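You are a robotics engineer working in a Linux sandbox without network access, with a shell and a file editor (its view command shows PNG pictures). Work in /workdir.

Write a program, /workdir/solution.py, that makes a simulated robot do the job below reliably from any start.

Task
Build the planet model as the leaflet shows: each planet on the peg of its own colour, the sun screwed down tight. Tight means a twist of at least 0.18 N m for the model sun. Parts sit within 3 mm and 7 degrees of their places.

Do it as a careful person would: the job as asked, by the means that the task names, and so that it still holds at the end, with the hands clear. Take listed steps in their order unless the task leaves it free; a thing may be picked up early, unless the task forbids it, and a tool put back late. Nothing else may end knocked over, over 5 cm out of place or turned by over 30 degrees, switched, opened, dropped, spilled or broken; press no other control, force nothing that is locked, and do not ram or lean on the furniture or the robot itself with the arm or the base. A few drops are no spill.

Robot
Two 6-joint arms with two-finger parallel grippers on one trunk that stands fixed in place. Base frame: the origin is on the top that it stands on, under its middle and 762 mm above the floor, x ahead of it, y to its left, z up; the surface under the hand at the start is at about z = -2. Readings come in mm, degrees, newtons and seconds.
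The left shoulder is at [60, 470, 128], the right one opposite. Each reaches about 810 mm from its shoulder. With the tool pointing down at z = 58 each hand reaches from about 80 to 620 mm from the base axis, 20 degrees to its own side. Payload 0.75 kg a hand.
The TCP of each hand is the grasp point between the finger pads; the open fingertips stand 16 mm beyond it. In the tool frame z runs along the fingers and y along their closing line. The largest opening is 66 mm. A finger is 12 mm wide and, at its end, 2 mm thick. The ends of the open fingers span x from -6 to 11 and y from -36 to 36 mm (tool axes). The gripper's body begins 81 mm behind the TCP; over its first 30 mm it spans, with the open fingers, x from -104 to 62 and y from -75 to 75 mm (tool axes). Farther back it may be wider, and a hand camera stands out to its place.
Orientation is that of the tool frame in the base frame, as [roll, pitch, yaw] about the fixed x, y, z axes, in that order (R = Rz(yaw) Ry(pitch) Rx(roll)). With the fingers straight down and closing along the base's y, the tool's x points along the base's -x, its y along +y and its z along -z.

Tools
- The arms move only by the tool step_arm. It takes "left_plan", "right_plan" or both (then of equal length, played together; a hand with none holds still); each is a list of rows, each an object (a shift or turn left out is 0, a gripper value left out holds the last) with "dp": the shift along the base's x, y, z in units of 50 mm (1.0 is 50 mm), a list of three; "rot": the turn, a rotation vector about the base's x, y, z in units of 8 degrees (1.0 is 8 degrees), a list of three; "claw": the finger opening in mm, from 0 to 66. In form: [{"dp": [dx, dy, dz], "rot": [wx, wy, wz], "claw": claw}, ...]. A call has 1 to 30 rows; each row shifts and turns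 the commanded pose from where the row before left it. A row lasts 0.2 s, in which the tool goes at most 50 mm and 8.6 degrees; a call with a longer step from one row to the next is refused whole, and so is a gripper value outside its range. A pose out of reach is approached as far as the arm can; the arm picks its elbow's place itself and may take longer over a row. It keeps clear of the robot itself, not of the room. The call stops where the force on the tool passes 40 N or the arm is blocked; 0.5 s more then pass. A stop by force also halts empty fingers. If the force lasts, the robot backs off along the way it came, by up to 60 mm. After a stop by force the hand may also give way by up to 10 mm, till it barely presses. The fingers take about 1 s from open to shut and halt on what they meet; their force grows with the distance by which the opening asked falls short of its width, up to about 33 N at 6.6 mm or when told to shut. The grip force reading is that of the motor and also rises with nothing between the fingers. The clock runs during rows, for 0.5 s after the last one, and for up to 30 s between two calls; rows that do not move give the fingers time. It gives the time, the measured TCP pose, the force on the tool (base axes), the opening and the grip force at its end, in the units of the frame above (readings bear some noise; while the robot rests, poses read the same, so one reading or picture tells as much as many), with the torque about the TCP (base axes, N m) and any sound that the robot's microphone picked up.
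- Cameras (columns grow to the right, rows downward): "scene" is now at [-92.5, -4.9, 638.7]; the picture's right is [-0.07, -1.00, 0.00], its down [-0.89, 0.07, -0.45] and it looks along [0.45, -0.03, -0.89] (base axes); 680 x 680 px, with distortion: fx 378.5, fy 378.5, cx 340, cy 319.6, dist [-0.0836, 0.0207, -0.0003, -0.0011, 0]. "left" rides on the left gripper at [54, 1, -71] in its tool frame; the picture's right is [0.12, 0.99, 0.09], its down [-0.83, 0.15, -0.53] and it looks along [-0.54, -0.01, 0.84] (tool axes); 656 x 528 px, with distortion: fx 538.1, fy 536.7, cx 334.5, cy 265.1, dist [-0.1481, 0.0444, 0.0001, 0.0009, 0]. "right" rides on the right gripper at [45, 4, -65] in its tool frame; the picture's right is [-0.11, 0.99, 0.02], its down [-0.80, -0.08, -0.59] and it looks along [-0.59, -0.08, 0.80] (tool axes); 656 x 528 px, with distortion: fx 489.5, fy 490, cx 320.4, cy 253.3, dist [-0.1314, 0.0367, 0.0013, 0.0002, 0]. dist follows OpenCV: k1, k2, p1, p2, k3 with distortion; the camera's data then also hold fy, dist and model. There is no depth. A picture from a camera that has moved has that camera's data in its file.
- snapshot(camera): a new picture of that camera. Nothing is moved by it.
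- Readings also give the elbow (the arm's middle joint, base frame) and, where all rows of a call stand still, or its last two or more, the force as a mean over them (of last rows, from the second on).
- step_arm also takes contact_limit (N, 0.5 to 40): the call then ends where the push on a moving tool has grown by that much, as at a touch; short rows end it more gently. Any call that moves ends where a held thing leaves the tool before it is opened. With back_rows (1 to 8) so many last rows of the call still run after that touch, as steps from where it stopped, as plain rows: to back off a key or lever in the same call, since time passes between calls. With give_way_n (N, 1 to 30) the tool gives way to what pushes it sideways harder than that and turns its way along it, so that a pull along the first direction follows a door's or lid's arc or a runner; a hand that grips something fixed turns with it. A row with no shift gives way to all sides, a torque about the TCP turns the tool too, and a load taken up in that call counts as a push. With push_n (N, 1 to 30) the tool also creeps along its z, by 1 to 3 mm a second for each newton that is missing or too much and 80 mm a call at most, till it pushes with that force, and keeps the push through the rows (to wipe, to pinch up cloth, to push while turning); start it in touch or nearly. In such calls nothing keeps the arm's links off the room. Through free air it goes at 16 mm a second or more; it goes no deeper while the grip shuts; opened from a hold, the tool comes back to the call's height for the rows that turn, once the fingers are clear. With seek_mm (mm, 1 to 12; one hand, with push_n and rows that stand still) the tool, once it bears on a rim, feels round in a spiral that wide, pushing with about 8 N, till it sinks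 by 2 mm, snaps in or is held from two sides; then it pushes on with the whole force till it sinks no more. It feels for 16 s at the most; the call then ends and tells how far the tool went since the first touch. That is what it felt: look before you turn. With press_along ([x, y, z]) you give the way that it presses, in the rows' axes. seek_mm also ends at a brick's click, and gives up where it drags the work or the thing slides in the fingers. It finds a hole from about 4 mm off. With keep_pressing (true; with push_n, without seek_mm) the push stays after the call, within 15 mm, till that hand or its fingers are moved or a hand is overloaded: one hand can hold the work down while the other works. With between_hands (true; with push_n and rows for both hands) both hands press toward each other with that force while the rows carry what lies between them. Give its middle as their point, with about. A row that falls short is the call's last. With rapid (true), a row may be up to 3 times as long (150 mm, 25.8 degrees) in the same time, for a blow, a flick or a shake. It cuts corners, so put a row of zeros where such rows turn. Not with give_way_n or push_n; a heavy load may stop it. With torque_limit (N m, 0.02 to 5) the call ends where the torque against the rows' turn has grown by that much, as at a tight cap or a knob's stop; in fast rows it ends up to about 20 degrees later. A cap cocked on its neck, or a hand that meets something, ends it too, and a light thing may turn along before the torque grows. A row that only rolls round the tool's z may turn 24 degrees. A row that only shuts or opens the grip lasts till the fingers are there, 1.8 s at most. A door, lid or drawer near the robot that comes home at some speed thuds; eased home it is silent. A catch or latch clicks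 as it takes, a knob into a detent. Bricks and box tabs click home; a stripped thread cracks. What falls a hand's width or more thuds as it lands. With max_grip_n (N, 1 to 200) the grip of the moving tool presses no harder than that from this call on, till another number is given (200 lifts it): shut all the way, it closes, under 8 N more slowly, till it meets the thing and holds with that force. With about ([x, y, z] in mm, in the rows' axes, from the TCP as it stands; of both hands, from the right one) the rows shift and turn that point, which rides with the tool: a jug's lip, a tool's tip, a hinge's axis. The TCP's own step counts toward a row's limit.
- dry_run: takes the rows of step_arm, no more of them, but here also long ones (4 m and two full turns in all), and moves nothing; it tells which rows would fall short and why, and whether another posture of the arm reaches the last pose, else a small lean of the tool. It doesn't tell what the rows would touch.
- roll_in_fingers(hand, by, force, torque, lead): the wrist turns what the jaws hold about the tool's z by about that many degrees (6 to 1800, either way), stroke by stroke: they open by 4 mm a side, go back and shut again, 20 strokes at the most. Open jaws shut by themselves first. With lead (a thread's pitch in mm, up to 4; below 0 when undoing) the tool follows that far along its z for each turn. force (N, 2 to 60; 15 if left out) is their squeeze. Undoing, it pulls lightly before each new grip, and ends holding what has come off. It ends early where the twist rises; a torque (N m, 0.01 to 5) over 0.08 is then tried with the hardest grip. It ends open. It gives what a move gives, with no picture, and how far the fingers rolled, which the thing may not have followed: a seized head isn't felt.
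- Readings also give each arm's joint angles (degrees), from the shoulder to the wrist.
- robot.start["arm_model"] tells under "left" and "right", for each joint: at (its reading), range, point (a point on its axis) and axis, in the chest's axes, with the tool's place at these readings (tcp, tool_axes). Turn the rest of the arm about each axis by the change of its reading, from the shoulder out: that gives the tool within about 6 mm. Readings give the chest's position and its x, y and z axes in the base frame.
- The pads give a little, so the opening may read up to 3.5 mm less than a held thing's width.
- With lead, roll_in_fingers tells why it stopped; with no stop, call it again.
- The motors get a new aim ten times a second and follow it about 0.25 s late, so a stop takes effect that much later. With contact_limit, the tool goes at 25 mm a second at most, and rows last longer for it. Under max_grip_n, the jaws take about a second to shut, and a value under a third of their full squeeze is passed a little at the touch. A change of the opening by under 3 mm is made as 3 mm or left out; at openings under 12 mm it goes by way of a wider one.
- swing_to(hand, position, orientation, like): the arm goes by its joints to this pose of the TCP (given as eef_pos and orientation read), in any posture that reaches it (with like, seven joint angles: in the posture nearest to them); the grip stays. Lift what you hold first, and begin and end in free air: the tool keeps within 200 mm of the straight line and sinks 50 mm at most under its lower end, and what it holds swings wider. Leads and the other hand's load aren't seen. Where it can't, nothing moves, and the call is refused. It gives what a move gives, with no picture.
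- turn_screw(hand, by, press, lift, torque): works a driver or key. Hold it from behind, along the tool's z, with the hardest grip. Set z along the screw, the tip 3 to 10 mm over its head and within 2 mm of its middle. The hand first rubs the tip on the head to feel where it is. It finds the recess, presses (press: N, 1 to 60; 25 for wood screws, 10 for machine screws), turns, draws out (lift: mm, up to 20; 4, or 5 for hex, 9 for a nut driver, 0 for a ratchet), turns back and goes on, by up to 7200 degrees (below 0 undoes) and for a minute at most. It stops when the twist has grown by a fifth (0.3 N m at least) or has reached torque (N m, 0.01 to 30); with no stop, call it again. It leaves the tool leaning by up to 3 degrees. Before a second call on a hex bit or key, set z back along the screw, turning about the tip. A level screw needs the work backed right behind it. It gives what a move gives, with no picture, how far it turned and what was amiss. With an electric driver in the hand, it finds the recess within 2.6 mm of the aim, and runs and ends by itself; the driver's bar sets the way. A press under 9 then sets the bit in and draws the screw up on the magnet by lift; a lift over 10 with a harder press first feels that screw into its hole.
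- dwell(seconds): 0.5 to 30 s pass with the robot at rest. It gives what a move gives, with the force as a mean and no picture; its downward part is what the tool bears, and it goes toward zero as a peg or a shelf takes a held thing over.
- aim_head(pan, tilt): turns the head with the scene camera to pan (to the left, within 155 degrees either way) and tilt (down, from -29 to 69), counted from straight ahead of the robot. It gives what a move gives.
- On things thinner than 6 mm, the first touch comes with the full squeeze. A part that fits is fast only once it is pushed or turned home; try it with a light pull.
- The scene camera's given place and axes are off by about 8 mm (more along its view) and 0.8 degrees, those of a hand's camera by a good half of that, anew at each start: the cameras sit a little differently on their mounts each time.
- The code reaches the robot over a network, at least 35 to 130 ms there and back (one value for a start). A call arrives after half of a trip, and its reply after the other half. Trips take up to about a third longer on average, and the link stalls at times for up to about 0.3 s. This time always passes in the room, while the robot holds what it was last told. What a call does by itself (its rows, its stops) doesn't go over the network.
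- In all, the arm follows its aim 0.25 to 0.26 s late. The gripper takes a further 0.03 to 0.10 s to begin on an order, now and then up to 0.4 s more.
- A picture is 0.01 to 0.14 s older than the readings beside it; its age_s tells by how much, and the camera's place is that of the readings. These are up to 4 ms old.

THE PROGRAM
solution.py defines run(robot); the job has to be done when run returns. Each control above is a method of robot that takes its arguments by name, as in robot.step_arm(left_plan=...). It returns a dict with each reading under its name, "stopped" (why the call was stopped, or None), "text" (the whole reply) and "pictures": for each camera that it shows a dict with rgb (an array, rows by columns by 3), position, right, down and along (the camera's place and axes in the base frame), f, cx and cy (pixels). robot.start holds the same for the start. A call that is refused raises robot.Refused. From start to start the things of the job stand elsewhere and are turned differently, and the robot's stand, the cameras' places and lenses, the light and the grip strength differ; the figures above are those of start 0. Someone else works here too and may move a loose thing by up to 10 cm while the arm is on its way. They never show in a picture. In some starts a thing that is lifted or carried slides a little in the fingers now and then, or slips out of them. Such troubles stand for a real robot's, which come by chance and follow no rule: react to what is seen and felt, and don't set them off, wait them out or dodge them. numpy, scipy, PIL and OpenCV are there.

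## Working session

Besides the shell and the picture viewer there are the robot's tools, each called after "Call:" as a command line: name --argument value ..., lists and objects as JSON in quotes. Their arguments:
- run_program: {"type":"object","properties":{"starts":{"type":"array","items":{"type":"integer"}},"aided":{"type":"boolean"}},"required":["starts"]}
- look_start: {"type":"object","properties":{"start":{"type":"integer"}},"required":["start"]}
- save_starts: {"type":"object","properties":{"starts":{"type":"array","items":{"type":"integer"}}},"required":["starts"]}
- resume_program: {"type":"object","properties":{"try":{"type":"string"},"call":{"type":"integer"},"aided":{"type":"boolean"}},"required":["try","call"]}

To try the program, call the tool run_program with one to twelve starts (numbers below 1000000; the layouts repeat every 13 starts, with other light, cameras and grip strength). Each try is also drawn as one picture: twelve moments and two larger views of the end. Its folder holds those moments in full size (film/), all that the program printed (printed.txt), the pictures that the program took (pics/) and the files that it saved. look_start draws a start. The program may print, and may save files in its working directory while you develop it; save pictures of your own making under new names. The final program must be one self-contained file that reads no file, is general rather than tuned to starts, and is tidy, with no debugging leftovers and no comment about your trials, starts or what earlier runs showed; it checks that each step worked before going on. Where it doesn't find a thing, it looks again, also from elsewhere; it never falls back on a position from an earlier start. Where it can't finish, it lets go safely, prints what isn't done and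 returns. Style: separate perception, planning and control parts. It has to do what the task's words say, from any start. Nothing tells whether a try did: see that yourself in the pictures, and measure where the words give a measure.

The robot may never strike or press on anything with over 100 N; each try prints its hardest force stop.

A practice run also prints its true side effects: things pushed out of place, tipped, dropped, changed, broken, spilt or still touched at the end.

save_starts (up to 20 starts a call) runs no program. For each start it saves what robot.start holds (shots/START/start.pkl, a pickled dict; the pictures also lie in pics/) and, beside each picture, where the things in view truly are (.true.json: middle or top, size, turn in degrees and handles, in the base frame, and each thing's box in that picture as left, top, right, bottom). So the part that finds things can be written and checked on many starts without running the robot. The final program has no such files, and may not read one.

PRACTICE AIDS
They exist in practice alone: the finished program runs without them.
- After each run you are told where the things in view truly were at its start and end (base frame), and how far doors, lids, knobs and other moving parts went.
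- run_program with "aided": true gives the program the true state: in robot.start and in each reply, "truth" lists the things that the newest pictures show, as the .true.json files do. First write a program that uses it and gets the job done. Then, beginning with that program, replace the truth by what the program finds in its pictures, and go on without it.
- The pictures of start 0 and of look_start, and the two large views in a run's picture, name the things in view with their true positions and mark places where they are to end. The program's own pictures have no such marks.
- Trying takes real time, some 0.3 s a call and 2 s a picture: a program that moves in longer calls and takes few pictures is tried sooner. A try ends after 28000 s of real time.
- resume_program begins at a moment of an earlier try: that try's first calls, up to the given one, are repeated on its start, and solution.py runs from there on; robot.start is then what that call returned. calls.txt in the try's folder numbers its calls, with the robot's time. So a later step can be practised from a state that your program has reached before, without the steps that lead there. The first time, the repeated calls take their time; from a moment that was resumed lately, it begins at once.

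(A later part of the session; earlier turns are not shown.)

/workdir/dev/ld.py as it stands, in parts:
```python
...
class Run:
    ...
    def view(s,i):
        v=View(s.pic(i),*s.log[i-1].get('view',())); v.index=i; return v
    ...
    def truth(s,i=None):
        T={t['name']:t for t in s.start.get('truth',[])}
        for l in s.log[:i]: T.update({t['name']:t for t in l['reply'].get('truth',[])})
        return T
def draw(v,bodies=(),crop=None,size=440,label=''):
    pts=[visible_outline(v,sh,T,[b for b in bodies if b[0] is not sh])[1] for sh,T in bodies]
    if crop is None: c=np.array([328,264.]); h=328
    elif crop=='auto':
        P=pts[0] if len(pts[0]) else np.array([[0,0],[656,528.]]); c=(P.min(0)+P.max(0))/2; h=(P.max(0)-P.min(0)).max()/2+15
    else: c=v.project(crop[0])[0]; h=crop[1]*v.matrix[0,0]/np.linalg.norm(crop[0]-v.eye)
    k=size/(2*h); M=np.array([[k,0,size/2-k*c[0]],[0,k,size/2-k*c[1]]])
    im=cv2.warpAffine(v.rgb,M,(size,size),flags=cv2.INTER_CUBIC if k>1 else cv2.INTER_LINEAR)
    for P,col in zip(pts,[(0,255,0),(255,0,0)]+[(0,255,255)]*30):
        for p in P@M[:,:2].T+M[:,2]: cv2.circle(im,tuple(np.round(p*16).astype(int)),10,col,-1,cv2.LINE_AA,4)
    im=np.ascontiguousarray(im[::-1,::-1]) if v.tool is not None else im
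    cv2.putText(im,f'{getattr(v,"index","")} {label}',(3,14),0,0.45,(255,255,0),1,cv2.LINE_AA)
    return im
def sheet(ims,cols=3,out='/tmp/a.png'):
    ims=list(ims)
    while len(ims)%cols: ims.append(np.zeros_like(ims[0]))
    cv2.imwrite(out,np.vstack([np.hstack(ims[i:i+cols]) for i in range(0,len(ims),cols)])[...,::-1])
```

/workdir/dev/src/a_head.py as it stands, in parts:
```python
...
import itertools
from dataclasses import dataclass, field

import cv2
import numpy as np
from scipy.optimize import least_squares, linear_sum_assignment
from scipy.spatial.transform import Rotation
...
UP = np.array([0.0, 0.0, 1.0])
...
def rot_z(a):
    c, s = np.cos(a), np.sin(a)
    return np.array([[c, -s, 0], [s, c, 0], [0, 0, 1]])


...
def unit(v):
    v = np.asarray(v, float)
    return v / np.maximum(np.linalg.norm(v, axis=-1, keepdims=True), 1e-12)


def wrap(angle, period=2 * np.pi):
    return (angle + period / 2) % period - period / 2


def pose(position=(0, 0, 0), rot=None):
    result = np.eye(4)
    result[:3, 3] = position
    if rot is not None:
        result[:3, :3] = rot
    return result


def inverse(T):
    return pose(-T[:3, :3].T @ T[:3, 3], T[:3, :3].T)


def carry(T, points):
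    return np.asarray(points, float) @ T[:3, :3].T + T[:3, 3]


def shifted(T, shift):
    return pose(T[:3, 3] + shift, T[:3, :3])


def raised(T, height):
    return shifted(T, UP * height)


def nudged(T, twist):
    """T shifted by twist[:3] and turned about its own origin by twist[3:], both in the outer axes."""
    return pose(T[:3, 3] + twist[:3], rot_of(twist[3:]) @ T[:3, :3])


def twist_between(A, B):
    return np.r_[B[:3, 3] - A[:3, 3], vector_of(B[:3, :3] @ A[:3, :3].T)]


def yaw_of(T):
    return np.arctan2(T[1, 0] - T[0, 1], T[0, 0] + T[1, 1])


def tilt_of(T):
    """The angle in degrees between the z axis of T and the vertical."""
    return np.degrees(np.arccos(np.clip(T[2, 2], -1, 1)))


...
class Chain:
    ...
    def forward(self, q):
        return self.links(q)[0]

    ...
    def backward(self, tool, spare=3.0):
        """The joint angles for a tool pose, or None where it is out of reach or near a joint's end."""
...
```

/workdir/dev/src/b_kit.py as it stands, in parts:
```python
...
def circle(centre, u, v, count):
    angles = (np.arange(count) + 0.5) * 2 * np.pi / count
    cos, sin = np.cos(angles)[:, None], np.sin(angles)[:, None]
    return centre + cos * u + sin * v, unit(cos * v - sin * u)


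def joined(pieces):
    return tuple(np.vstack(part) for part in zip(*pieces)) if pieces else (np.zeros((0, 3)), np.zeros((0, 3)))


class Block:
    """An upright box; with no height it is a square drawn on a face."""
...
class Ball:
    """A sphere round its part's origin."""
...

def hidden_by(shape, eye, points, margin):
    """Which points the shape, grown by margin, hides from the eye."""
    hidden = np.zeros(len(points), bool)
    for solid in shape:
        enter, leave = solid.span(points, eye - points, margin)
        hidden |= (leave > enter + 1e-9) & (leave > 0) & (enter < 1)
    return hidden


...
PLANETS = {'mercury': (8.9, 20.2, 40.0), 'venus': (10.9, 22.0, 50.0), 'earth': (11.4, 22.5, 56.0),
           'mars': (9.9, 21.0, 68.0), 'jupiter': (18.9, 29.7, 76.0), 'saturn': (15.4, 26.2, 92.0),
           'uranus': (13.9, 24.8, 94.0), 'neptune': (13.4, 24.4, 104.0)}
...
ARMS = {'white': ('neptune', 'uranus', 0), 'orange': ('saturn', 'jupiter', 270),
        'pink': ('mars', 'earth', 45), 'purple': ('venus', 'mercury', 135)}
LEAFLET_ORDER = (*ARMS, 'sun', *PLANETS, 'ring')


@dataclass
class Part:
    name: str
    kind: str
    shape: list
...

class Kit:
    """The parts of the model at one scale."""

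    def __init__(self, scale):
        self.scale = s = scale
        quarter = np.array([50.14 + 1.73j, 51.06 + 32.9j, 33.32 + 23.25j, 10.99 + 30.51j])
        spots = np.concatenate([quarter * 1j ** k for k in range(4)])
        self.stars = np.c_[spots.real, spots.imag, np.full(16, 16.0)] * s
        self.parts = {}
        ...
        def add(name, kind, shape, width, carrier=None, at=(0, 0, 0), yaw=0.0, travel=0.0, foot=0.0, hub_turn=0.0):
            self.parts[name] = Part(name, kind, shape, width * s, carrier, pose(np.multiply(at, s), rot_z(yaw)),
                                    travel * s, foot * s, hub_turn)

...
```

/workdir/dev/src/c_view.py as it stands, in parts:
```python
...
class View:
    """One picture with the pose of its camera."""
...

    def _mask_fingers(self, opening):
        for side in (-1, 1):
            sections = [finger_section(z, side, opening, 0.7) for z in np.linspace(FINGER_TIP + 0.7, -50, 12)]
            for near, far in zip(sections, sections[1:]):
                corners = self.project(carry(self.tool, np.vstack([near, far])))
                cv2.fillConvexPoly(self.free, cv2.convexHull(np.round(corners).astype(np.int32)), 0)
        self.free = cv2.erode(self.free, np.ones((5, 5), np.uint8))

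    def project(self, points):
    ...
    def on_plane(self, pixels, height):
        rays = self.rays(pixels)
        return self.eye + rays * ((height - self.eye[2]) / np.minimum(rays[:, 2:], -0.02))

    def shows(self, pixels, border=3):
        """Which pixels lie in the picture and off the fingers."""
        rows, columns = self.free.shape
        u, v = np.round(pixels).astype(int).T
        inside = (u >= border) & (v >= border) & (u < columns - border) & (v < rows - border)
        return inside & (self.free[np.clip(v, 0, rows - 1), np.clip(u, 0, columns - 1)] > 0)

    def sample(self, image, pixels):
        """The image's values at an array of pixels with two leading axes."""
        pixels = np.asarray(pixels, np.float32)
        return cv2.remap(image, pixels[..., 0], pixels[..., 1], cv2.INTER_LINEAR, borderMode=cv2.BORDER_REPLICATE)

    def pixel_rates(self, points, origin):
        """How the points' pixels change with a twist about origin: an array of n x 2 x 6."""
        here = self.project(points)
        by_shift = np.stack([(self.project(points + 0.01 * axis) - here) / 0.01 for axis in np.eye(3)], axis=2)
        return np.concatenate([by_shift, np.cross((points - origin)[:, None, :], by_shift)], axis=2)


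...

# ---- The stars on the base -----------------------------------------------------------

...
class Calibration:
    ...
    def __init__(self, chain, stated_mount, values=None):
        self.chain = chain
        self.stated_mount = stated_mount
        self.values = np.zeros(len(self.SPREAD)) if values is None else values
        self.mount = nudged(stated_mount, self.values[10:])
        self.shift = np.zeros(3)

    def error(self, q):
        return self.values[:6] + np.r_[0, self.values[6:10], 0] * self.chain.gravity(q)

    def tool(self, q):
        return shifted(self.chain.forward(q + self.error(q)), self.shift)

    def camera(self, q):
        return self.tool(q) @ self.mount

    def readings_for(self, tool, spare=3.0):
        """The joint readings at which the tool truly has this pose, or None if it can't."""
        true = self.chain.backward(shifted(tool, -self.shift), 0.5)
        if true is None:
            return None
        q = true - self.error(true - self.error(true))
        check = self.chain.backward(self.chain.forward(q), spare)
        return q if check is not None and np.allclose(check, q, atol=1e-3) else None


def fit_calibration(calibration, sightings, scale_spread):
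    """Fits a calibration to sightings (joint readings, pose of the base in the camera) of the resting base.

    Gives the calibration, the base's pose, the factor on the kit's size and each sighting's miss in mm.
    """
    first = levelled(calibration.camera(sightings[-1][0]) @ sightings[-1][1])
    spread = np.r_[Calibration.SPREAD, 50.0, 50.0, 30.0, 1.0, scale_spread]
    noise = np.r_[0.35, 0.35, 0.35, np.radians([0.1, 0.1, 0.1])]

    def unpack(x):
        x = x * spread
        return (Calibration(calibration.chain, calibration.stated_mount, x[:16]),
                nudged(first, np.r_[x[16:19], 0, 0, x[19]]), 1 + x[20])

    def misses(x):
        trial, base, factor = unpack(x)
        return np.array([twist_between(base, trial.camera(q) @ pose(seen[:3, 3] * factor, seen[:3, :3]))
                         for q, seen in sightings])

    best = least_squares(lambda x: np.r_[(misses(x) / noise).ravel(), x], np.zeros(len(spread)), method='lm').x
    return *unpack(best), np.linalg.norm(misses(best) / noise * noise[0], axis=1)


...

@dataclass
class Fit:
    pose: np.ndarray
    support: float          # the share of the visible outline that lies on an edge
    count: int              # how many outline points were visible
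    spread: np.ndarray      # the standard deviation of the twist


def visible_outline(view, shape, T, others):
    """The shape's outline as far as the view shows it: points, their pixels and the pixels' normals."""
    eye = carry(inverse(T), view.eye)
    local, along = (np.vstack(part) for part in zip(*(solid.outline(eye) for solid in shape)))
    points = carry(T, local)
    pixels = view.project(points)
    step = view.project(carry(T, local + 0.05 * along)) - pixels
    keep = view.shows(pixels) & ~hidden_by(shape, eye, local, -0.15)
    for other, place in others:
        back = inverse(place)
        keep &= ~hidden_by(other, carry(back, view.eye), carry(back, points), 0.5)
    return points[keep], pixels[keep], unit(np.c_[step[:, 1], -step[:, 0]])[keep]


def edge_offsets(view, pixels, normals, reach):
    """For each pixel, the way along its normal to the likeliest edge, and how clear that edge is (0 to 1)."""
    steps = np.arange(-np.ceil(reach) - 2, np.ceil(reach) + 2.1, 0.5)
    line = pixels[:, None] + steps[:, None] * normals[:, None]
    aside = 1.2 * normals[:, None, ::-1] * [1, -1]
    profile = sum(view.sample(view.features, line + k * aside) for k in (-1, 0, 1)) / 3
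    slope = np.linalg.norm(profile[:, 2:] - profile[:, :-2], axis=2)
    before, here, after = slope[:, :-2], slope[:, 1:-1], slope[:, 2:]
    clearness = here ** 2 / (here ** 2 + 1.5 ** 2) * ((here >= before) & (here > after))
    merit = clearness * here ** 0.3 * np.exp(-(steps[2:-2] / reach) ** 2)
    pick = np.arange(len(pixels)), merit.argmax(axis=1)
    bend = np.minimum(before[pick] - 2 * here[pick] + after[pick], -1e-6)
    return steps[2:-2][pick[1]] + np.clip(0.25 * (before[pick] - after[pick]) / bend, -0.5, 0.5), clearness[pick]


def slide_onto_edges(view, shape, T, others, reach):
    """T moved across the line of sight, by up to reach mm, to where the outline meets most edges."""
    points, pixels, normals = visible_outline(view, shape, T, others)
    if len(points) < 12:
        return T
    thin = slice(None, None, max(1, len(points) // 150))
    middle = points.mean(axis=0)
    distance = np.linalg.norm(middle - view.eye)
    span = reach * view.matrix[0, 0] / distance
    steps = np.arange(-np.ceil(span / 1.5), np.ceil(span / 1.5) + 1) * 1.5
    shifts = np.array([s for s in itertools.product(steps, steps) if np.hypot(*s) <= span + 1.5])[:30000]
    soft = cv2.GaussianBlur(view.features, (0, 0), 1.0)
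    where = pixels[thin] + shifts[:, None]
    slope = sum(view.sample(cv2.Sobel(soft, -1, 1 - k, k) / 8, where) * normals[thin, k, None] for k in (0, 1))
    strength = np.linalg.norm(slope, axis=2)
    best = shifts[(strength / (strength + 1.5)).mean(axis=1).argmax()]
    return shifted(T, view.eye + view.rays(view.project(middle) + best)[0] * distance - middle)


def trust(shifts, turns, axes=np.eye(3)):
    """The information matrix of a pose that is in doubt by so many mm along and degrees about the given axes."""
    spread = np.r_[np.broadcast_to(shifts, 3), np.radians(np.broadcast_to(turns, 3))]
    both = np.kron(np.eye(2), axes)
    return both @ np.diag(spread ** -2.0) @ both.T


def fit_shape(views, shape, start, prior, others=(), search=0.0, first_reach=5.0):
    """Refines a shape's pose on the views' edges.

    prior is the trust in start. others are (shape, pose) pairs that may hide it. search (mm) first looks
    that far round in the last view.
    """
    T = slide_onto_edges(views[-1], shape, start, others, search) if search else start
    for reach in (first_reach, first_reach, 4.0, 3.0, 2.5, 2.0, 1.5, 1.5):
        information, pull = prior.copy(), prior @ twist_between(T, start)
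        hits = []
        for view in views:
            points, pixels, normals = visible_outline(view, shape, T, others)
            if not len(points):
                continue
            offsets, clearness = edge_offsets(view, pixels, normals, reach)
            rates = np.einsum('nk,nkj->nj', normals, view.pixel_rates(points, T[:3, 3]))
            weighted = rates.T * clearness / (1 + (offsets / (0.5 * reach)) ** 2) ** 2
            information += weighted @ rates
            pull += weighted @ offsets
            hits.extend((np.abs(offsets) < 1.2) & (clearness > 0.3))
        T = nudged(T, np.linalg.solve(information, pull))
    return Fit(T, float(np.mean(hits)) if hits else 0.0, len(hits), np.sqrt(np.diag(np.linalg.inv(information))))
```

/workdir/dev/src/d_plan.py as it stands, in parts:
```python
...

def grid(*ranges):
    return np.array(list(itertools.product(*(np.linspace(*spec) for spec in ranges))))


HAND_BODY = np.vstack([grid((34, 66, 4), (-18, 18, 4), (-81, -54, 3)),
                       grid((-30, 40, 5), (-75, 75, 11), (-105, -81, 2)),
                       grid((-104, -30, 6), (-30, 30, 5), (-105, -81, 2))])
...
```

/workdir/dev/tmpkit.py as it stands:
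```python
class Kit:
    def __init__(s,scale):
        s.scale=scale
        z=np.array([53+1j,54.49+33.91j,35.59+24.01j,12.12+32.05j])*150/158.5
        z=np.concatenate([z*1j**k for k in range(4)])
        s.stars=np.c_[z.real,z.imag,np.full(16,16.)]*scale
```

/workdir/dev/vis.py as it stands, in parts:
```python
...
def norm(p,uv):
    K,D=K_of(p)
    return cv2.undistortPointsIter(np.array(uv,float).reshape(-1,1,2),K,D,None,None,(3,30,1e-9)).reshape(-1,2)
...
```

View /tmp/a.png

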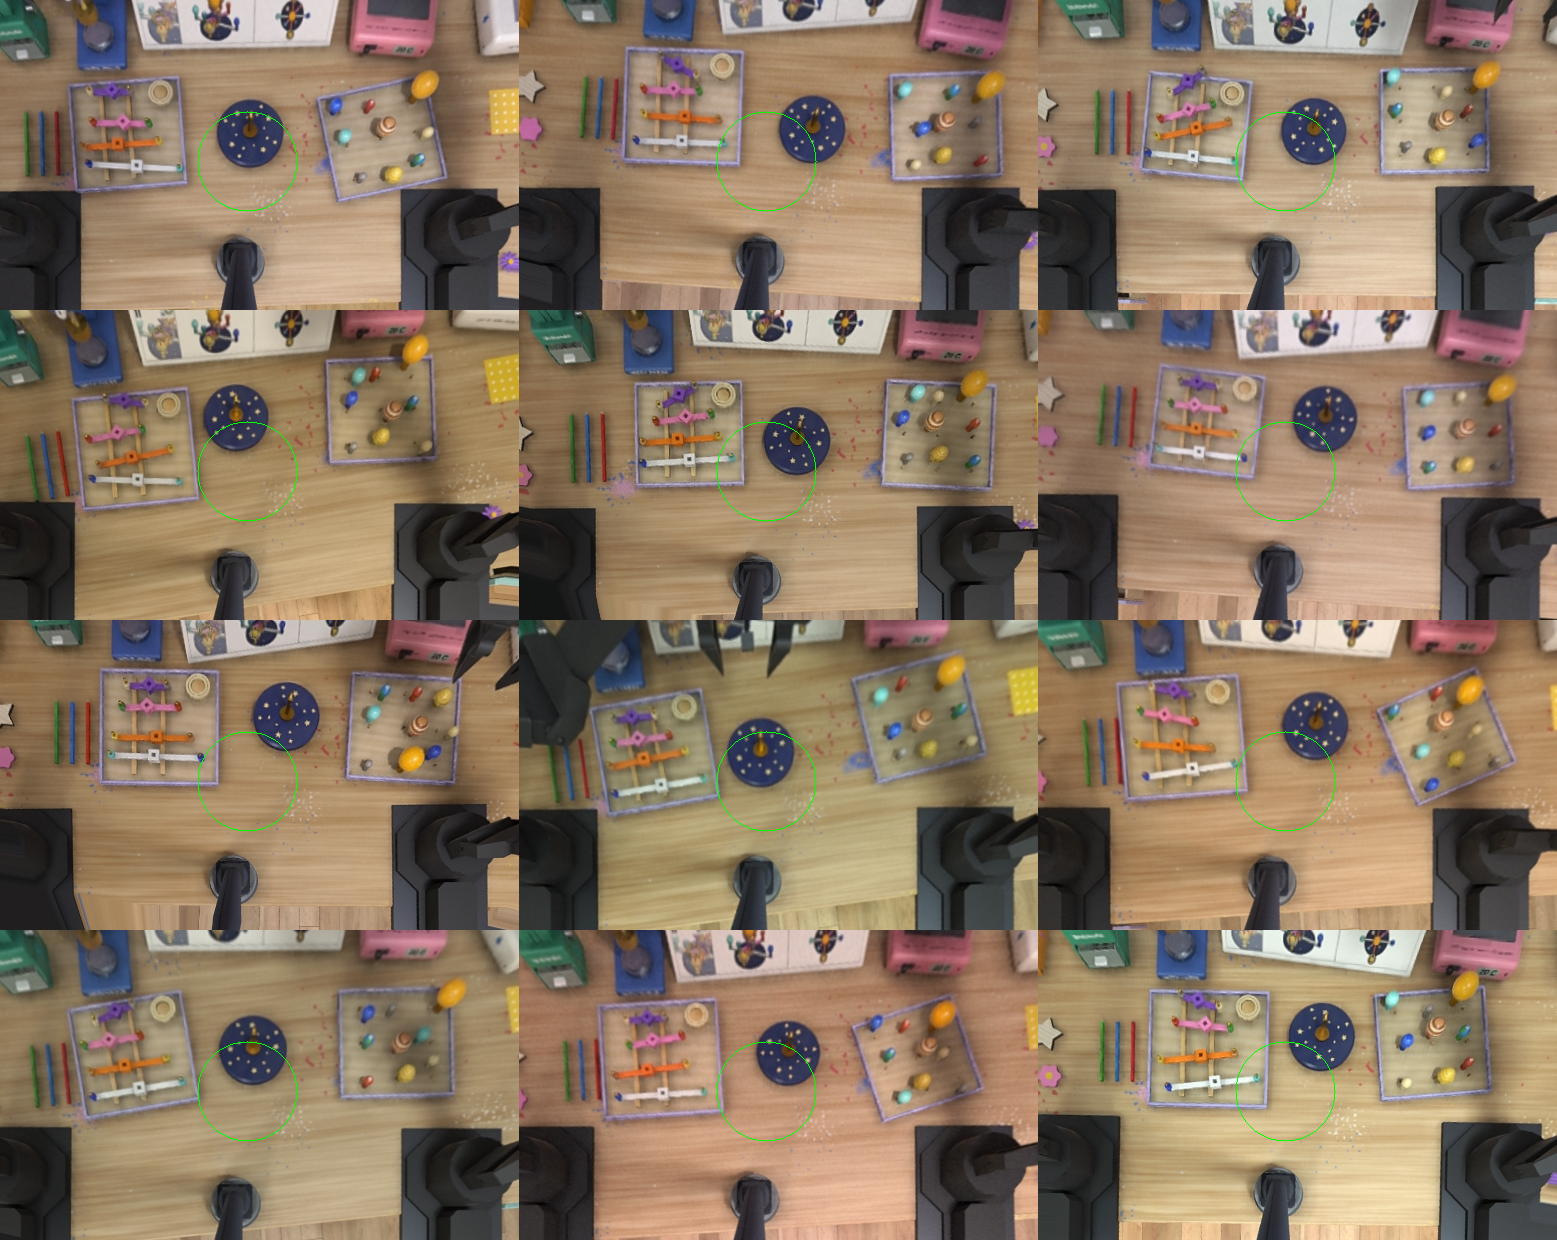

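```bash
cd /workdir; cp -r dev/src dev/src_old; python - <<'E'
import re
p='dev/src/a_head.py'; s=open(p).read()
s=s.replace("from dataclasses import dataclass, field\n","from dataclasses import dataclass\nfrom functools import cached_property\n").replace("least_squares, linear_sum_assignment","least_squares")
s=s.replace('''def pose(position=''','''def grid(*ranges):
    """All combinations of evenly spaced values; each range is given as first, last and count."""
    return np.array(list(itertools.product(*(np.linspace(*spec) for spec in ranges))))


def pose(position=''')
open(p,'w').write(s)

p='dev/src/b_kit.py'; s=open(p).read()
s=s.replace('''def hidden_by(''','''class Placed:
    """A solid that has been moved to a pose."""

    def __init__(self, solid, place):
        self.solid, self.place, self.back = solid, place, inverse(place)

    def outline(self, eye):
        points, along = self.solid.outline(carry(self.back, eye))
        return carry(self.place, points), along @ self.place[:3, :3].T

    def span(self, origin, direction, margin):
        return self.solid.span(carry(self.back, origin), direction @ self.place[:3, :3], margin)

    def distance(self, points):
        return self.solid.distance(carry(self.back, points))


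def placed(shape, place):
    """A shape, which is a list of solids, moved to a pose."""
    return [Placed(solid, place) for solid in shape]


def gap_to(shape, points):
    return min((solid.distance(points).min() for solid in shape), default=np.inf)


def hidden_by(''')
s=s.replace('''LEAFLET_ORDER = (*ARMS, 'sun', *PLANETS, 'ring')
''','''LEAFLET_ORDER = (*ARMS, 'sun', *PLANETS, 'ring')
# How much redder and how much bluer than the wooden bench each thing is, as logarithms of ratios to green.
TINTS = {'sun': (0.19, -0.85), 'mercury': (-0.05, 0.15), 'venus': (0.0, -0.09), 'earth': (-0.58, 0.45),
         'mars': (0.66, -0.19), 'jupiter': (0.17, -0.15), 'saturn': (0.02, -0.47), 'uranus': (-0.46, 0.17),
         'neptune': (-0.32, 0.8), 'white': (-0.13, 0.17), 'orange': (0.47, -0.52), 'pink': (0.37, 0.48),
         'purple': (0.1, 0.7), 'ring': (-0.04, 0.0), 'base': (-0.25, 0.8), 'tray': (-0.1, 0.42)}
''')
s=s.replace('''class Kit:''','''@dataclass
class Tray:
    place: np.ndarray
    length: float           # between the middles of its side walls
    height: float

    @property
    def width(self):
        return 0.96 * self.length

    @property
    def walls(self):
        sides = [(self.width, self.length), (self.length, self.width)] * 2
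        return [Placed(Block(across / 2, 5, along + 5, 0, self.height), self.place @ pose(rot=rot_z(k * np.pi / 2)))
                for k, (across, along) in enumerate(sides)]


class Kit:''')
open(p,'w').write(s)

p='dev/src/c_view.py'; s=open(p).read()
s=s.replace('''    def _mask_fingers(self''','''    @cached_property
    def tint(self):
        """Each pixel's colour against that of the wood in the picture, which takes out the camera's colour cast."""
        logs = np.log(cv2.GaussianBlur(self.rgb.astype(np.float32), (0, 0), 0.8) + 12)
        chroma = logs[..., ::2] - logs[..., 1:2]
        wood = (self.free > 0) & (chroma[..., 0] > chroma[..., 1] + 0.05) & (self.rgb[..., 1] > 60)
        return chroma - np.median(chroma[wood], axis=0) if wood.any() else chroma

    @cached_property
    def edges(self):
        return edge_field(self.features) * self.free[..., None]

    def _mask_fingers(self''')
s=s.replace('''    def shows(self''','''    def pixel_size(self, point):
        """How many mm a pixel spans at a point."""
        return np.linalg.norm(point - self.eye, axis=-1) / self.matrix[0, 0]

    def shows(self''')
s=s.replace('''# ---- The stars on the base''','''def doubled(directions):
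    """Directions, given as complex numbers, as pairs in which opposite directions are the same."""
    square = directions ** 2
    return np.stack([square.real, square.imag], axis=-1).astype(np.float32)


def edge_field(features):
    """The doubled direction across the edge at each pixel; its length nears 1 on clear edges."""
    field = doubled(cv2.Sobel(features, -1, 1, 0) + 1j * cv2.Sobel(features, -1, 0, 1)).sum(axis=2) / 64
    return field / (np.linalg.norm(field, axis=2, keepdims=True) + 2.0)


# ---- The stars on the base''')
s=s.replace("        self.shift = np.zeros(3)\n","        self.frame = pose()\n")
s=s.replace("return shifted(self.chain.forward(q + self.error(q)), self.shift)","return self.frame @ self.chain.forward(q + self.error(q))")
s=s.replace("self.chain.backward(shifted(tool, -self.shift), 0.5)","self.chain.backward(inverse(self.frame) @ tool, 0.5)")
a=s.index('@dataclass\nclass Fit'); b=s.index('def edge_offsets'); c=s.index('def slide_onto_edges'); d=s.index('def trust'); e=s.index('def fit_shape')
s=s[:a]+'''@dataclass
class Fit:
    pose: np.ndarray
    support: float          # the share of the visible outline that lies on an edge
    count: int              # how many outline points were visible

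    def holds(self, support=0.6, count=25):
        return self.support >= support and self.count >= count


def visible_outline(view, shape, T, others=()):
    """The shape's outline as far as the view shows it: points, their pixels and the pixels' normals."""
    eye = carry(inverse(T), view.eye)
    local, along = joined([solid.outline(eye) for solid in shape])
    points = carry(T, local)
    pixels = view.project(points)
    step = view.project(carry(T, local + 0.05 * along)) - pixels
    keep = view.shows(pixels)
    keep[keep] = ~hidden_by(shape, eye, local[keep], -0.15) & ~hidden_by(others, view.eye, points[keep], 0.5)
    return points[keep], pixels[keep], unit(np.c_[step[:, 1], -step[:, 0]])[keep]


'''+s[b:c]+'''def best_twist(view, shape, T, twists, others=()):
    """T moved by that one of the twists which lays the shape's outline on most edges."""
    points, _, normals = visible_outline(view, shape, T, others)
    if len(points) < 10:
        return T
    thin = slice(None, None, 1 + len(points) // 250)
    moved = np.einsum('tij,nj->tni', Rotation.from_rotvec(twists[:, 3:]).as_matrix(), points[thin] - T[:3, 3])
    pixels = view.project((moved + T[:3, 3] + twists[:, None, :3]).reshape(-1, 3)).reshape(len(twists), -1, 2)
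    scores = np.einsum('tnk,nk->t', view.sample(view.edges, pixels), doubled(normals[thin] @ [1, 1j]))
    return nudged(T, twists[scores.argmax()])


def level_shifts(view, T, reach):
    """Twists that shift a pose level by up to reach mm, about two pixels apart."""
    count = min(2 * int(reach / view.pixel_size(T[:3, 3]) / 2) + 3, 61)
    shifts = grid((-reach, reach, count), (-reach, reach, count))
    shifts = shifts[np.linalg.norm(shifts, axis=1) <= reach]
    return np.c_[shifts, np.zeros((len(shifts), 4))]


def turns_about(axis, degrees, step=0.5):
    """Twists that turn a pose about an axis by up to so many degrees."""
    return np.outer(np.radians(np.arange(-degrees, degrees + 0.01, step)), np.r_[0, 0, 0, axis])


'''+s[d:e]+'''def fit_shape(view, shape, start, prior, others=(), first_reach=5.0):
    """Refines a shape's pose on the view's edges; prior is the trust in start, others are solids that may hide it."""
    T = start
    for reach in (first_reach, first_reach, 4.0, 3.0, 2.5, 2.0, 1.5, 1.5):
        points, pixels, normals = visible_outline(view, shape, T, others)
        if not len(points):
            return Fit(start, 0.0, 0)
        offsets, clearness = edge_offsets(view, pixels, normals, reach)
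        rates = np.einsum('nk,nkj->nj', normals, view.pixel_rates(points, T[:3, 3]))
        weighted = rates.T * clearness / (1 + (offsets / (0.5 * reach)) ** 2) ** 2
        T = nudged(T, np.linalg.solve(prior + weighted @ rates, prior @ twist_between(T, start) + weighted @ offsets))
    return Fit(T, float(np.mean((np.abs(offsets) < 1.2) & (clearness > 0.3))), len(points))

'''
open(p,'w').write(s)
E
cat > dev/src/c_wfind.py <<'E'

# ---- Finding things whose place is not known -----------------------------------------

def likeness(tint, name):
    """How like a thing's colour the tints are, from 0 to 1. Glare and shade change a tint's strength."""
    own = np.array(TINTS[name])
    nearest = np.clip(tint @ own / (own @ own), 0.65, 1.4)[..., None] * own
    return np.exp(-(np.linalg.norm(tint - nearest, axis=-1) / (0.1 + 0.25 * np.linalg.norm(own))) ** 2)


def tint_at(view, points):
    pixels = view.project(points)
    pixels = pixels[view.shows(pixels)]
    return np.median(view.sample(view.tint, pixels[None])[0], axis=0) if len(pixels) else np.full(2, 9.0)


def round_about(count):
    return np.exp(2j * np.pi * np.arange(count) / count)


def rectangle(width, length):
    """Points on a rectangle and their normals, as complex numbers."""
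    run = np.linspace(-0.45, 0.45, int(min(length, 60)))
    points = np.r_[width / 2 + 1j * length * run, width * run + 0.5j * length]
    normals = np.repeat([1, 1j], len(run))
    return np.r_[points, -points], np.r_[normals, -normals]


def stencil_mean(image, offsets, weights=1.0):
    """For each pixel, the weighted mean of an image at the given offsets (column + 1j * row) from it."""
    half = int(np.abs(offsets).max()) + 1
    kernel = np.zeros((2 * half + 1, 2 * half + 1), np.float32)
    np.add.at(kernel, tuple(np.round([offsets.imag, offsets.real]).astype(int) + half), weights / len(offsets))
    return cv2.filter2D(np.float32(image), -1, kernel, borderType=cv2.BORDER_CONSTANT)


def outline_scores(edges, offsets, normals):
    """For each pixel, how well an outline round it lies on edges, up to 1."""
    return sum(stencil_mean(edges[..., k], offsets, doubled(normals)[:, k]) for k in (0, 1))


def peaks(scores, count, least):
    """The row and column of the highest local maxima."""
    rows, columns = np.nonzero((scores >= cv2.dilate(scores, np.ones((9, 9)))) & (scores > least))
    order = np.argsort(-scores[rows, columns])[:count]
    return list(zip(rows[order], columns[order]))


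class Plane:
    """A square patch of a level plane onto which pictures are laid: x runs along its rows, y down its columns."""

    def __init__(self, centre, half, step):
        x, y = np.meshgrid(*[np.arange(-half, half + step, step)] * 2)
        self.points = np.dstack([x, y, 0 * x]) + centre
        self.step = step

    def lay(self, view, image):
        """A view's image on the plane, and where the view shows the plane."""
        pixels = view.project(self.points.reshape(-1, 3))
        size = self.points.shape[:2]
        return view.sample(image, pixels.reshape(*size, 2)), view.shows(pixels).reshape(size)

    def colour_map(self, views, name):
        laid = [self.lay(view, view.tint) for view in views]
        return sum(likeness(tint, name) * seen for tint, seen in laid) / np.maximum(sum(seen for _, seen in laid), 1)


def spot_base(view, table):
    """The rough position of the base, a blue disc, or None."""
    plane = Plane([270, -40, table + 14], 330, 3)
    blue = plane.colour_map([view], 'base')
    inside = np.outer([30, 45, 58, 66], round_about(40)).ravel()
    scores = stencil_mean(blue, inside / plane.step) - 2 * stencil_mean(blue, 86 * round_about(60) / plane.step)
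    return next((plane.points[peak] - 14 * UP for peak in peaks(scores, 1, 0.3)), None)


def spot_tray(views, guess, reach, turn, growth):
    """The tray whose lilac rim the views show, or None; it is within so many mm, degrees and mm of the guess."""
    plane = Plane(guess.place[:3, 3] + (guess.height - 2) * UP, reach + 190, 2)
    lilac = plane.colour_map(views, 'tray')
    ridges = cv2.GaussianBlur(lilac, (0, 0), 1.5) - cv2.GaussianBlur(lilac, (0, 0), 6)
    near = np.linalg.norm((plane.points - guess.place[:3, 3])[..., :2], axis=2) <= reach
    best, found = 0.04, None
    for degrees, more in grid((-turn, turn, max(turn + 1, 9)), (-growth, growth, growth // 3 * 2 + 1)):
        tray = Tray(pose(rot=rot_z(yaw_of(guess.place) + np.radians(degrees))), guess.length + more, guess.height)
        rim = rectangle(tray.width, tray.length)[0] * np.exp(1j * yaw_of(tray.place))
        scores = stencil_mean(ridges, rim / plane.step) * near
        for peak in peaks(scores, 1, best):
            tray.place[:3, 3] = *plane.points[peak][:2], guess.place[2, 3]
            best, found = scores[peak], tray
    return found


def flat_edges(view, height):
    """A plane that fills the view, and the edges on it."""
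    plane = Plane(view.on_plane(view.matrix[:2, 2], height)[0], 240, 0.8)
    features, seen = plane.lay(view, view.features)
    return plane, edge_field(features) * seen[..., None]


def fit_arm(view, part, T, others, slope):
    """Fits an arm whose hub is about in place and which may lie slope degrees out of level."""
    if slope:
        twists = turns_about(UP, 9, 1)[:, None] + turns_about(T[:3, 1], slope, 2)
        T = best_twist(view, part.shape, T, twists.reshape(-1, 6), others)
    T = best_twist(view, part.shape, T, turns_about(UP, 6), others)
    T = fit_shape(view, part.shape, T, trust(8, (6, 6, 4)), others, 9.0).pose
    return fit_shape(view, part.shape, T, trust(8, (6, 6, 4)), others)


def ends_agree(view, part, T):
    """Whether the colours of an arm's two pegs suit this pose better than the one half a turn round."""
    tints = []
    for boss in part.shape[3::2]:
        rim = 0.75 * boss.radius * round_about(16)
        tints.append(tint_at(view, carry(T, boss.centre + np.c_[rim.real, rim.imag, np.full(16, boss.half)])))
    own = np.array([TINTS[planet] for planet in ARMS[part.name][:2]])
    return np.max(tints) < 9 and (tints[0] - tints[1]) @ (own[0] - own[1]) > 0


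def spot_arms(view, parts, table, others):
    """The fits of those of the orbit arms that the view shows whole. An arm is told by its square hub."""
    top = parts[0].shape[0].half[2] * 2
    plane, edges = flat_edges(view, table + 10 + top)
    side = parts[0].width / plane.step
    offsets, normals = map(np.concatenate, zip(rectangle(side, side), rectangle(0.36 * side, 0.36 * side)))
    turns = round_about(60)[:15]
    scores = np.array([outline_scores(edges, offsets * turn, normals * turn) for turn in turns])
    found = {}
    for part in parts:
        colour = stencil_mean(plane.colour_map([view], part.name), 0.37 * side * round_about(24))
        fits = []
        for row, column in peaks(scores.max(axis=0) * colour, 3, 0.1):
            for quarter in range(4):
                yaw = np.angle(turns[scores[:, row, column].argmax()]) - part.hub_turn + quarter * np.pi / 2
                T = pose(plane.points[row, column] - top * UP, rot_z(yaw))
                fits += [fit_arm(view, part, T, others, slope) for slope in (0, 26)]
        fits = [fit for fit in fits if fit.holds(0.55, 150) and ends_agree(view, part, fit.pose)]
        if fits:
            found[part.name] = max(fits, key=lambda fit: fit.support)
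    return found


def spot_ring(view, parts, table, others):
    """The fit of the ring if the view shows it."""
    part, = parts
    plane, edges = flat_edges(view, table + 15)
    normals = round_about(90)
    scores = np.minimum(*(outline_scores(edges, solid.radius / plane.step * normals, normals) for solid in part.shape))
    fits = [fit_shape(view, part.shape, pose(plane.points[peak] - 6 * UP), trust(10, 5), others)
            for peak in peaks(scores, 4, 0.12)]
    band = 0.4 * part.width * round_about(24)
    fits = [fit for fit in fits if fit.holds(0.65, 110) and abs(fit.pose[2, 3] - table - 15) < 25
            and likeness(tint_at(view, carry(fit.pose, np.c_[band.real, band.imag, np.full(24, 6)])), 'ring') > 0.2]
    return {part.name: max(fits, key=lambda fit: fit.support)} if fits else {}


def ball_likeness(view, part, centre):
    disc = np.outer([0.3, 0.55, 0.7, 0.82], round_about(12)).ravel() * part.shape[0].radius
    return likeness(tint_at(view, centre + np.c_[disc.real, disc.imag] @ view.camera[:3, :2].T), part.name)


def spot_balls(view, parts, table, others):
    """The fits of those of the balls of sun and planets that the view shows. They are told by size and colour."""
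    normals = round_about(120)
    circles = []
    for radius in 11 * 1.05 ** np.arange(38):
        scores = outline_scores(view.edges, radius * normals, normals)
        circles += [(scores[peak], radius, np.array(peak[::-1], float)) for peak in peaks(scores, 12, 0.25)]
    circles.sort(key=lambda circle: -circle[0])
    found, others = {}, list(others)
    for part in sorted(parts, key=lambda part: -part.width):
        ball = part.shape[:1]
        options = []
        for _, radius, pixel in circles:
            rays = view.rays([pixel, pixel + [radius, 0], pixel - [radius, 0]])
            centre = view.eye + rays[0] * 2 * ball[0].radius / np.linalg.norm(rays[1] - rays[2])
            if len(options) < 6 and -15 < centre[2] - table - ball[0].radius < 55:
                if ball_likeness(view, part, centre) > 0.25:
                    options.append(fit_shape(view, ball, pose(centre), trust(12, 1), others, 2.5))
        options = [fit for fit in options if fit.holds(0.6, 55) and -12 < fit.pose[2, 3] - table - ball[0].radius < 50
                   and not hidden_by(others, view.eye, fit.pose[None, :3, 3], -4.0).any()]
        if options:
            found[part.name] = max(options, key=lambda f: f.support + 0.3 * ball_likeness(view, part, f.pose[:3, 3]))
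            others += placed([Ball(part.width / 2)], raised(found[part.name].pose, 0))
    return found

E
cat > dev/t_find.py <<'E'
exec(open('/workdir/dev/ld.py').read())
import time
TRUE={'base':'star base','sun':'model sun','ring':'planet ring',**{n:n+' orbit arm' for n in ARMS},**{n:'planet '+n for n in PLANETS}}
import json
ims=[]
for n in range(13):
    s=pickle.load(open(f'/workdir/shots/{n}/start.pkl','rb')); v=View(s['pictures']['scene']); t=time.time()
    tr=json.load(open(f'/workdir/shots/{n}/pics/000_scene.true.json')); tr={t['name']:t for t in (tr if isinstance(tr,list) else tr['things'])}
    b=spot_base(v,-3)
    T=[spot_tray([v],Tray(pose([320,y,-3]),L,h),130,30,18) for y,L,h in ((200,250,19),(-360,235,12))]
    print(n,b,tr['star base']['centre'],[(t.place[:2,3],round(np.degrees(yaw_of(t.place))),t.length) for t in T if t],round(time.time()-t,1))
    ims.append(draw(v,[(t.walls,pose()) for t in T if t],(np.array([300,-70,0.]),480),400)[110:290])
sheet(ims,3)
E
sed -i 's/\[b for b in bodies if b\[0\] is not sh\]/[s for b in bodies if b[0] is not sh for s in placed(*b)]/' dev/ld.py; sed -i '/^def grid/,+3d' dev/src/d_plan.py; python dev/t_find.py
```

```text
0 [291. -31.  -3.] [290.0, -23.0, 39.0] [(array([284., 238.]), 4, np.float64(238.0)), (array([ 278., -320.]), 12, np.float64(241.0))] 5.2
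1 [ 297. -124.   -3.] [294.0, -115.0, 37.0] [(array([344., 160.]), -2, np.float64(253.0)), (array([ 306., -420.]), 2, np.float64(238.0))] 4.8
2 [294. -85.  -3.] [292.0, -87.0, 33.0] [(array([302., 174.]), -6, np.float64(232.0)), (array([ 318., -352.]), 0, np.float64(232.0))] 5.1
3 [345.   2.  -3.] [355.0, -3.0, 39.0] [(array([272., 222.]), 6, np.float64(250.0)), (array([ 362., -318.]), 2, np.float64(232.0))] 4.7
4 [291. -88.  -3.] [312.0, -92.0, 39.0] [(array([306., 146.]), 2, np.float64(232.0)), (array([ 308., -404.]), -2, np.float64(238.0))] 4.7
5 [ 339. -109.   -3.] [338.0, -100.0, 31.0] [(array([332., 148.]), -6, np.float64(232.0)), (array([ 306., -404.]), 2, np.float64(232.0))] 4.9
6 [ 369. -106.   -3.] [365.0, -123.0, 37.0] [(array([342., 168.]), 0, np.float64(253.0)), (array([ 344., -368.]), -4, np.float64(235.0))] 4.6
7 [291. -10.  -3.] [289.0, -9.0, 38.0] [(array([286., 220.]), 10, np.float64(241.0)), (array([ 370., -362.]), 14, np.float64(244.0))] 4.8
8 [348. -88.  -3.] [347.0, -97.0, 36.0] [(array([320., 202.]), 4, np.float64(259.0)), (array([ 326., -380.]), 24, np.float64(235.0))] 4.9
9 [315. -37.  -3.] [334.0, -37.0, 36.0] [(array([304., 226.]), 10, np.float64(247.0)), (array([ 334., -352.]), 2, np.float64(244.0))] 4.8
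10 [309. -70.  -3.] [331.0, -76.0, 31.0] [(array([294., 208.]), 4, np.float64(253.0)), (array([ 300., -356.]), 18, np.float64(226.0))] 4.7
11 [ 342. -103.   -3.] [350.0, -88.0, 31.0] [(array([318., 146.]), -2, np.float64(256.0)), (array([ 334., -348.]), 4, np.float64(238.0))] 4.8
12 [378. -31.  -3.] [367.0, -35.0, 37.0] [(array([344., 216.]), 0, np.float64(259.0)), (array([ 354., -330.]), 0, np.float64(232.0))] 4.6
```

View /tmp/a.png

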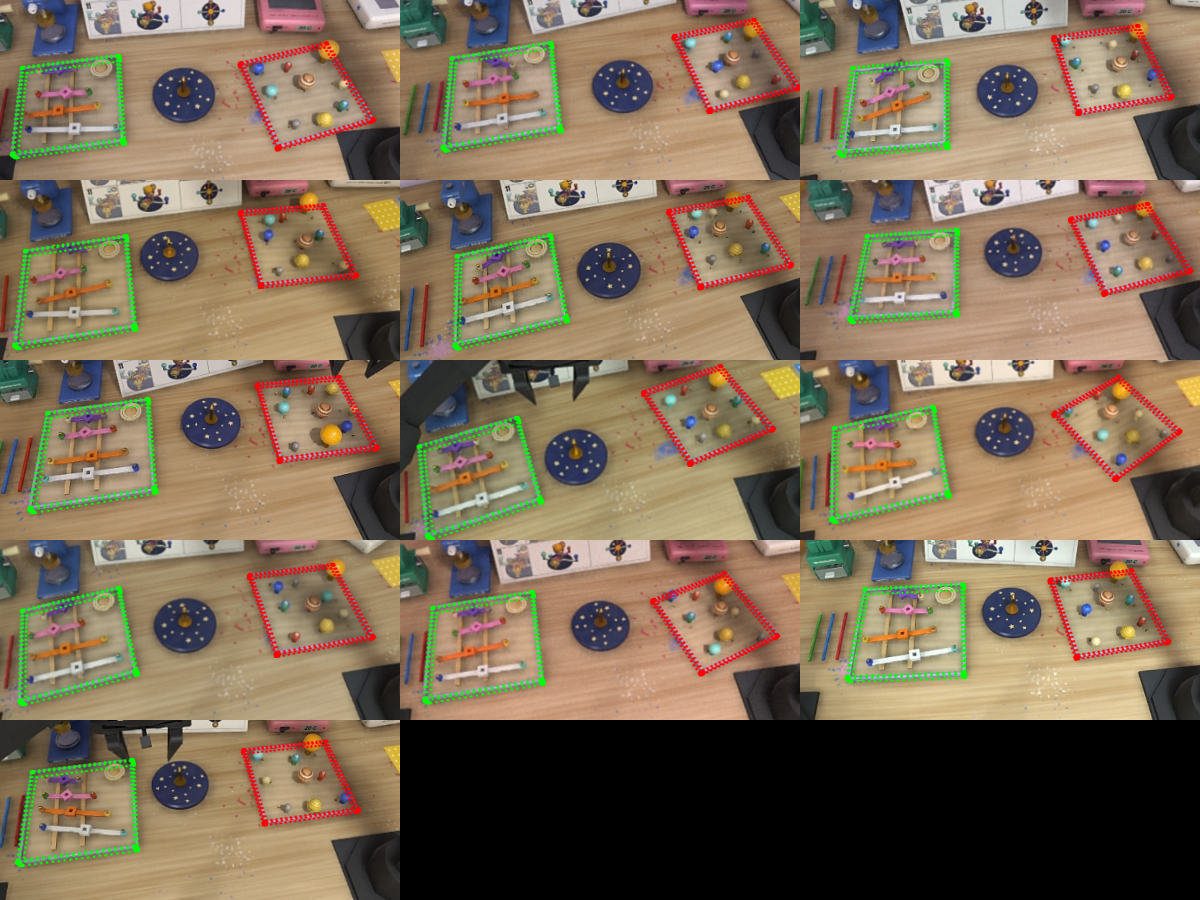

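```bash
cd /workdir; cat > dev/t_find2.py <<'E'
exec(open('/workdir/dev/ld.py').read())
import time
TRUE={'base':'star base','sun':'model sun','ring':'planet ring',**{n:n+' orbit arm' for n in ARMS},**{n:'planet '+n for n in PLANETS}}
ims=[]
for n in ('011_start16','011_start20','011_start27','011_start32'):
    r=Run(n); kit=Kit(r.notes['right'][3]); table=r.notes['right'][2][2,3]
    for k,i in enumerate(r.notes['survey']):
        v=r.view(i); t=time.time(); tr=r.truth(i); F={}
        for f,kinds in ((spot_arms,('arm',)),(spot_ring,('ring',)),(spot_balls,('planet','sun'))):
            F.update(f(v,[p for p in kit.parts.values() if p.kind in kinds],table,[]))
        out=[]
        for name,f in F.items():
            T=tr[TRUE[name]]; c=carry(f.pose,[kit.parts[name].shape[2].place[0,3],0,0]) if name in ARMS else f.pose[:3,3]
            out.append(f"{name[:4]} {f.support:.2f}/{f.count} d{np.linalg.norm(c[:2]-T['centre'][:2]):.0f} z{f.pose[2,3]-table-kit.parts[name].foot:.0f}"+(f" y{np.degrees(wrap(yaw_of(f.pose)-np.radians(T['yaw']))):.0f} t{tilt_of(f.pose):.0f}" if name in ARMS else ''))
        print(n[-2:],i,round(time.time()-t,1),' | '.join(out))
        ims.append(draw(v,[(kit.parts[a].shape[:None if a in ARMS or a=='ring' else 1],f.pose) for a,f in F.items()],size=400))
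sheet(ims,4)
E
python dev/t_find2.py
```

```text
16 30 9.5 sun 1.00/59 d10 z-0 | jupi 0.91/100 d9 z-3 | satu 0.83/100 d52 z31 | uran 1.00/100 d7 z3 | nept 0.96/100 d10 z-2 | eart 0.82/100 d8 z-2 | venu 0.96/100 d6 z8 | mars 0.95/100 d17 z-9 | merc 0.95/100 d4 z9
16 32 8.0 sun 1.00/100 d7 z6 | uran 0.63/100 d122 z-9 | nept 0.64/100 d131 z2 | venu 1.00/100 d6 z6 | mars 1.00/73 d23 z-8
16 51 9.0 purp 0.92/323 d2 z11 y-0 t2 | ring 0.92/208 d1 z13 | jupi 0.96/100 d491 z9 | satu 0.72/100 d477 z37 | eart 0.81/100 d423 z-18 | merc 0.72/100 d471 z-21
16 53 9.1 pink 0.83/339 d2 z11 y1 t2 | purp 0.85/322 d2 z12 y-0 t1 | ring 0.95/211 d1 z14 | sun 0.68/73 d696 z22 | jupi 0.84/100 d498 z10 | satu 0.84/100 d489 z31 | nept 0.67/100 d402 z-10 | eart 0.66/100 d553 z36 | mars 0.60/100 d644 z-5 | merc 0.72/100 d554 z-8
20 30 9.3 jupi 0.93/100 d6 z4 | satu 0.83/100 d52 z36 | uran 1.00/100 d7 z4 | nept 1.00/100 d7 z-0 | eart 0.90/100 d6 z3 | venu 0.92/100 d8 z7 | mars 1.00/100 d9 z-6 | merc 0.96/100 d6 z4
20 32 7.4 sun 1.00/100 d6 z6 | uran 0.72/100 d210 z-14 | nept 0.63/76 d72 z10 | eart 0.94/100 d6 z1 | venu 1.00/100 d6 z5 | merc 0.66/100 d144 z23
20 51 9.3 pink 0.77/282 d9 z11 y1 t3 | purp 0.83/327 d9 z10 y-0 t3 | ring 0.92/211 d9 z13 | jupi 0.78/100 d526 z-9 | satu 0.77/100 d554 z29 | eart 0.76/100 d513 z-16 | venu 0.65/100 d606 z35 | merc 0.71/100 d554 z-18
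20 53 9.7 pink 0.85/339 d8 z7 y0 t1 | purp 0.84/327 d9 z7 y0 t2 | ring 0.95/213 d11 z13 | sun 0.64/100 d726 z3 | jupi 0.80/100 d522 z-15 | satu 0.72/100 d554 z9 | uran 0.82/87 d582 z36 | eart 0.68/100 d635 z19 | venu 0.85/100 d662 z31 | merc 0.61/100 d596 z-20
27 30 7.1 sun 1.00/95 d13 z4 | jupi 0.90/100 d13 z4 | satu 0.85/100 d63 z30 | uran 0.98/100 d15 z3 | nept 1.00/100 d12 z-3 | venu 1.00/100 d11 z6 | merc 0.93/100 d175 z27
27 32 9.4 sun 1.00/100 d14 z4 | jupi 0.90/100 d14 z5 | satu 1.00/100 d61 z34 | uran 0.98/100 d16 z6 | nept 1.00/100 d16 z-5 | eart 0.80/100 d18 z-14 | venu 0.92/100 d10 z9 | mars 1.00/100 d10 z-1 | merc 0.90/100 d168 z31
27 51 9.7 oran 0.79/349 d21 z10 y1 t2 | pink 0.91/330 d22 z10 y1 t2 | purp 0.59/328 d74 z12 y27 t1 | jupi 0.85/100 d506 z8 | satu 0.84/100 d529 z34 | uran 0.67/100 d399 z33 | nept 0.66/100 d436 z-12 | eart 0.65/100 d476 z29 | merc 0.71/100 d575 z7
27 53 9.4 pink 0.93/316 d20 z11 y1 t1 | purp 0.91/320 d21 z12 y1 t0 | ring 0.97/212 d19 z14 | jupi 0.73/100 d498 z-16 | satu 0.85/100 d536 z17 | uran 0.65/100 d679 z25 | venu 0.74/100 d498 z36 | mars 0.74/100 d759 z-3
32 30 8.1 sun 1.00/100 d9 z3 | jupi 0.93/100 d11 z6 | satu 0.84/100 d103 z34 | uran 0.97/100 d12 z1 | nept 0.96/100 d9 z-2 | eart 0.87/100 d14 z-2 | venu 0.95/100 d12 z6 | merc 1.00/100 d8 z5
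32 32 8.8 sun 1.00/100 d9 z3 | jupi 0.87/100 d12 z-3 | satu 0.87/100 d21 z29 | uran 0.68/78 d45 z10 | nept 1.00/100 d10 z-2 | eart 0.71/96 d16 z28 | venu 0.98/100 d11 z5 | mars 0.88/100 d15 z-4 | merc 0.84/100 d14 z-7
32 79 8.9 oran 0.62/348 d14 z9 y3 t2 | pink 0.85/331 d12 z1 y1 t6 | purp 0.59/328 d57 z3 y3 t5 | ring 0.81/212 d12 z10 | jupi 0.83/100 d505 z12 | satu 0.83/100 d563 z29 | uran 0.67/100 d413 z27 | nept 0.62/100 d531 z-12 | eart 0.61/100 d399 z31 | merc 0.71/100 d462 z2
32 81 9.2 pink 0.92/316 d9 z4 y1 t5 | purp 0.95/321 d11 z7 y1 t5 | ring 0.81/213 d10 z14 | jupi 0.74/100 d502 z-6 | satu 0.84/100 d580 z34 | uran 0.67/66 d404 z-0 | nept 0.70/60 d578 z34 | eart 0.66/67 d444 z39 | merc 0.67/79 d733 z11
```

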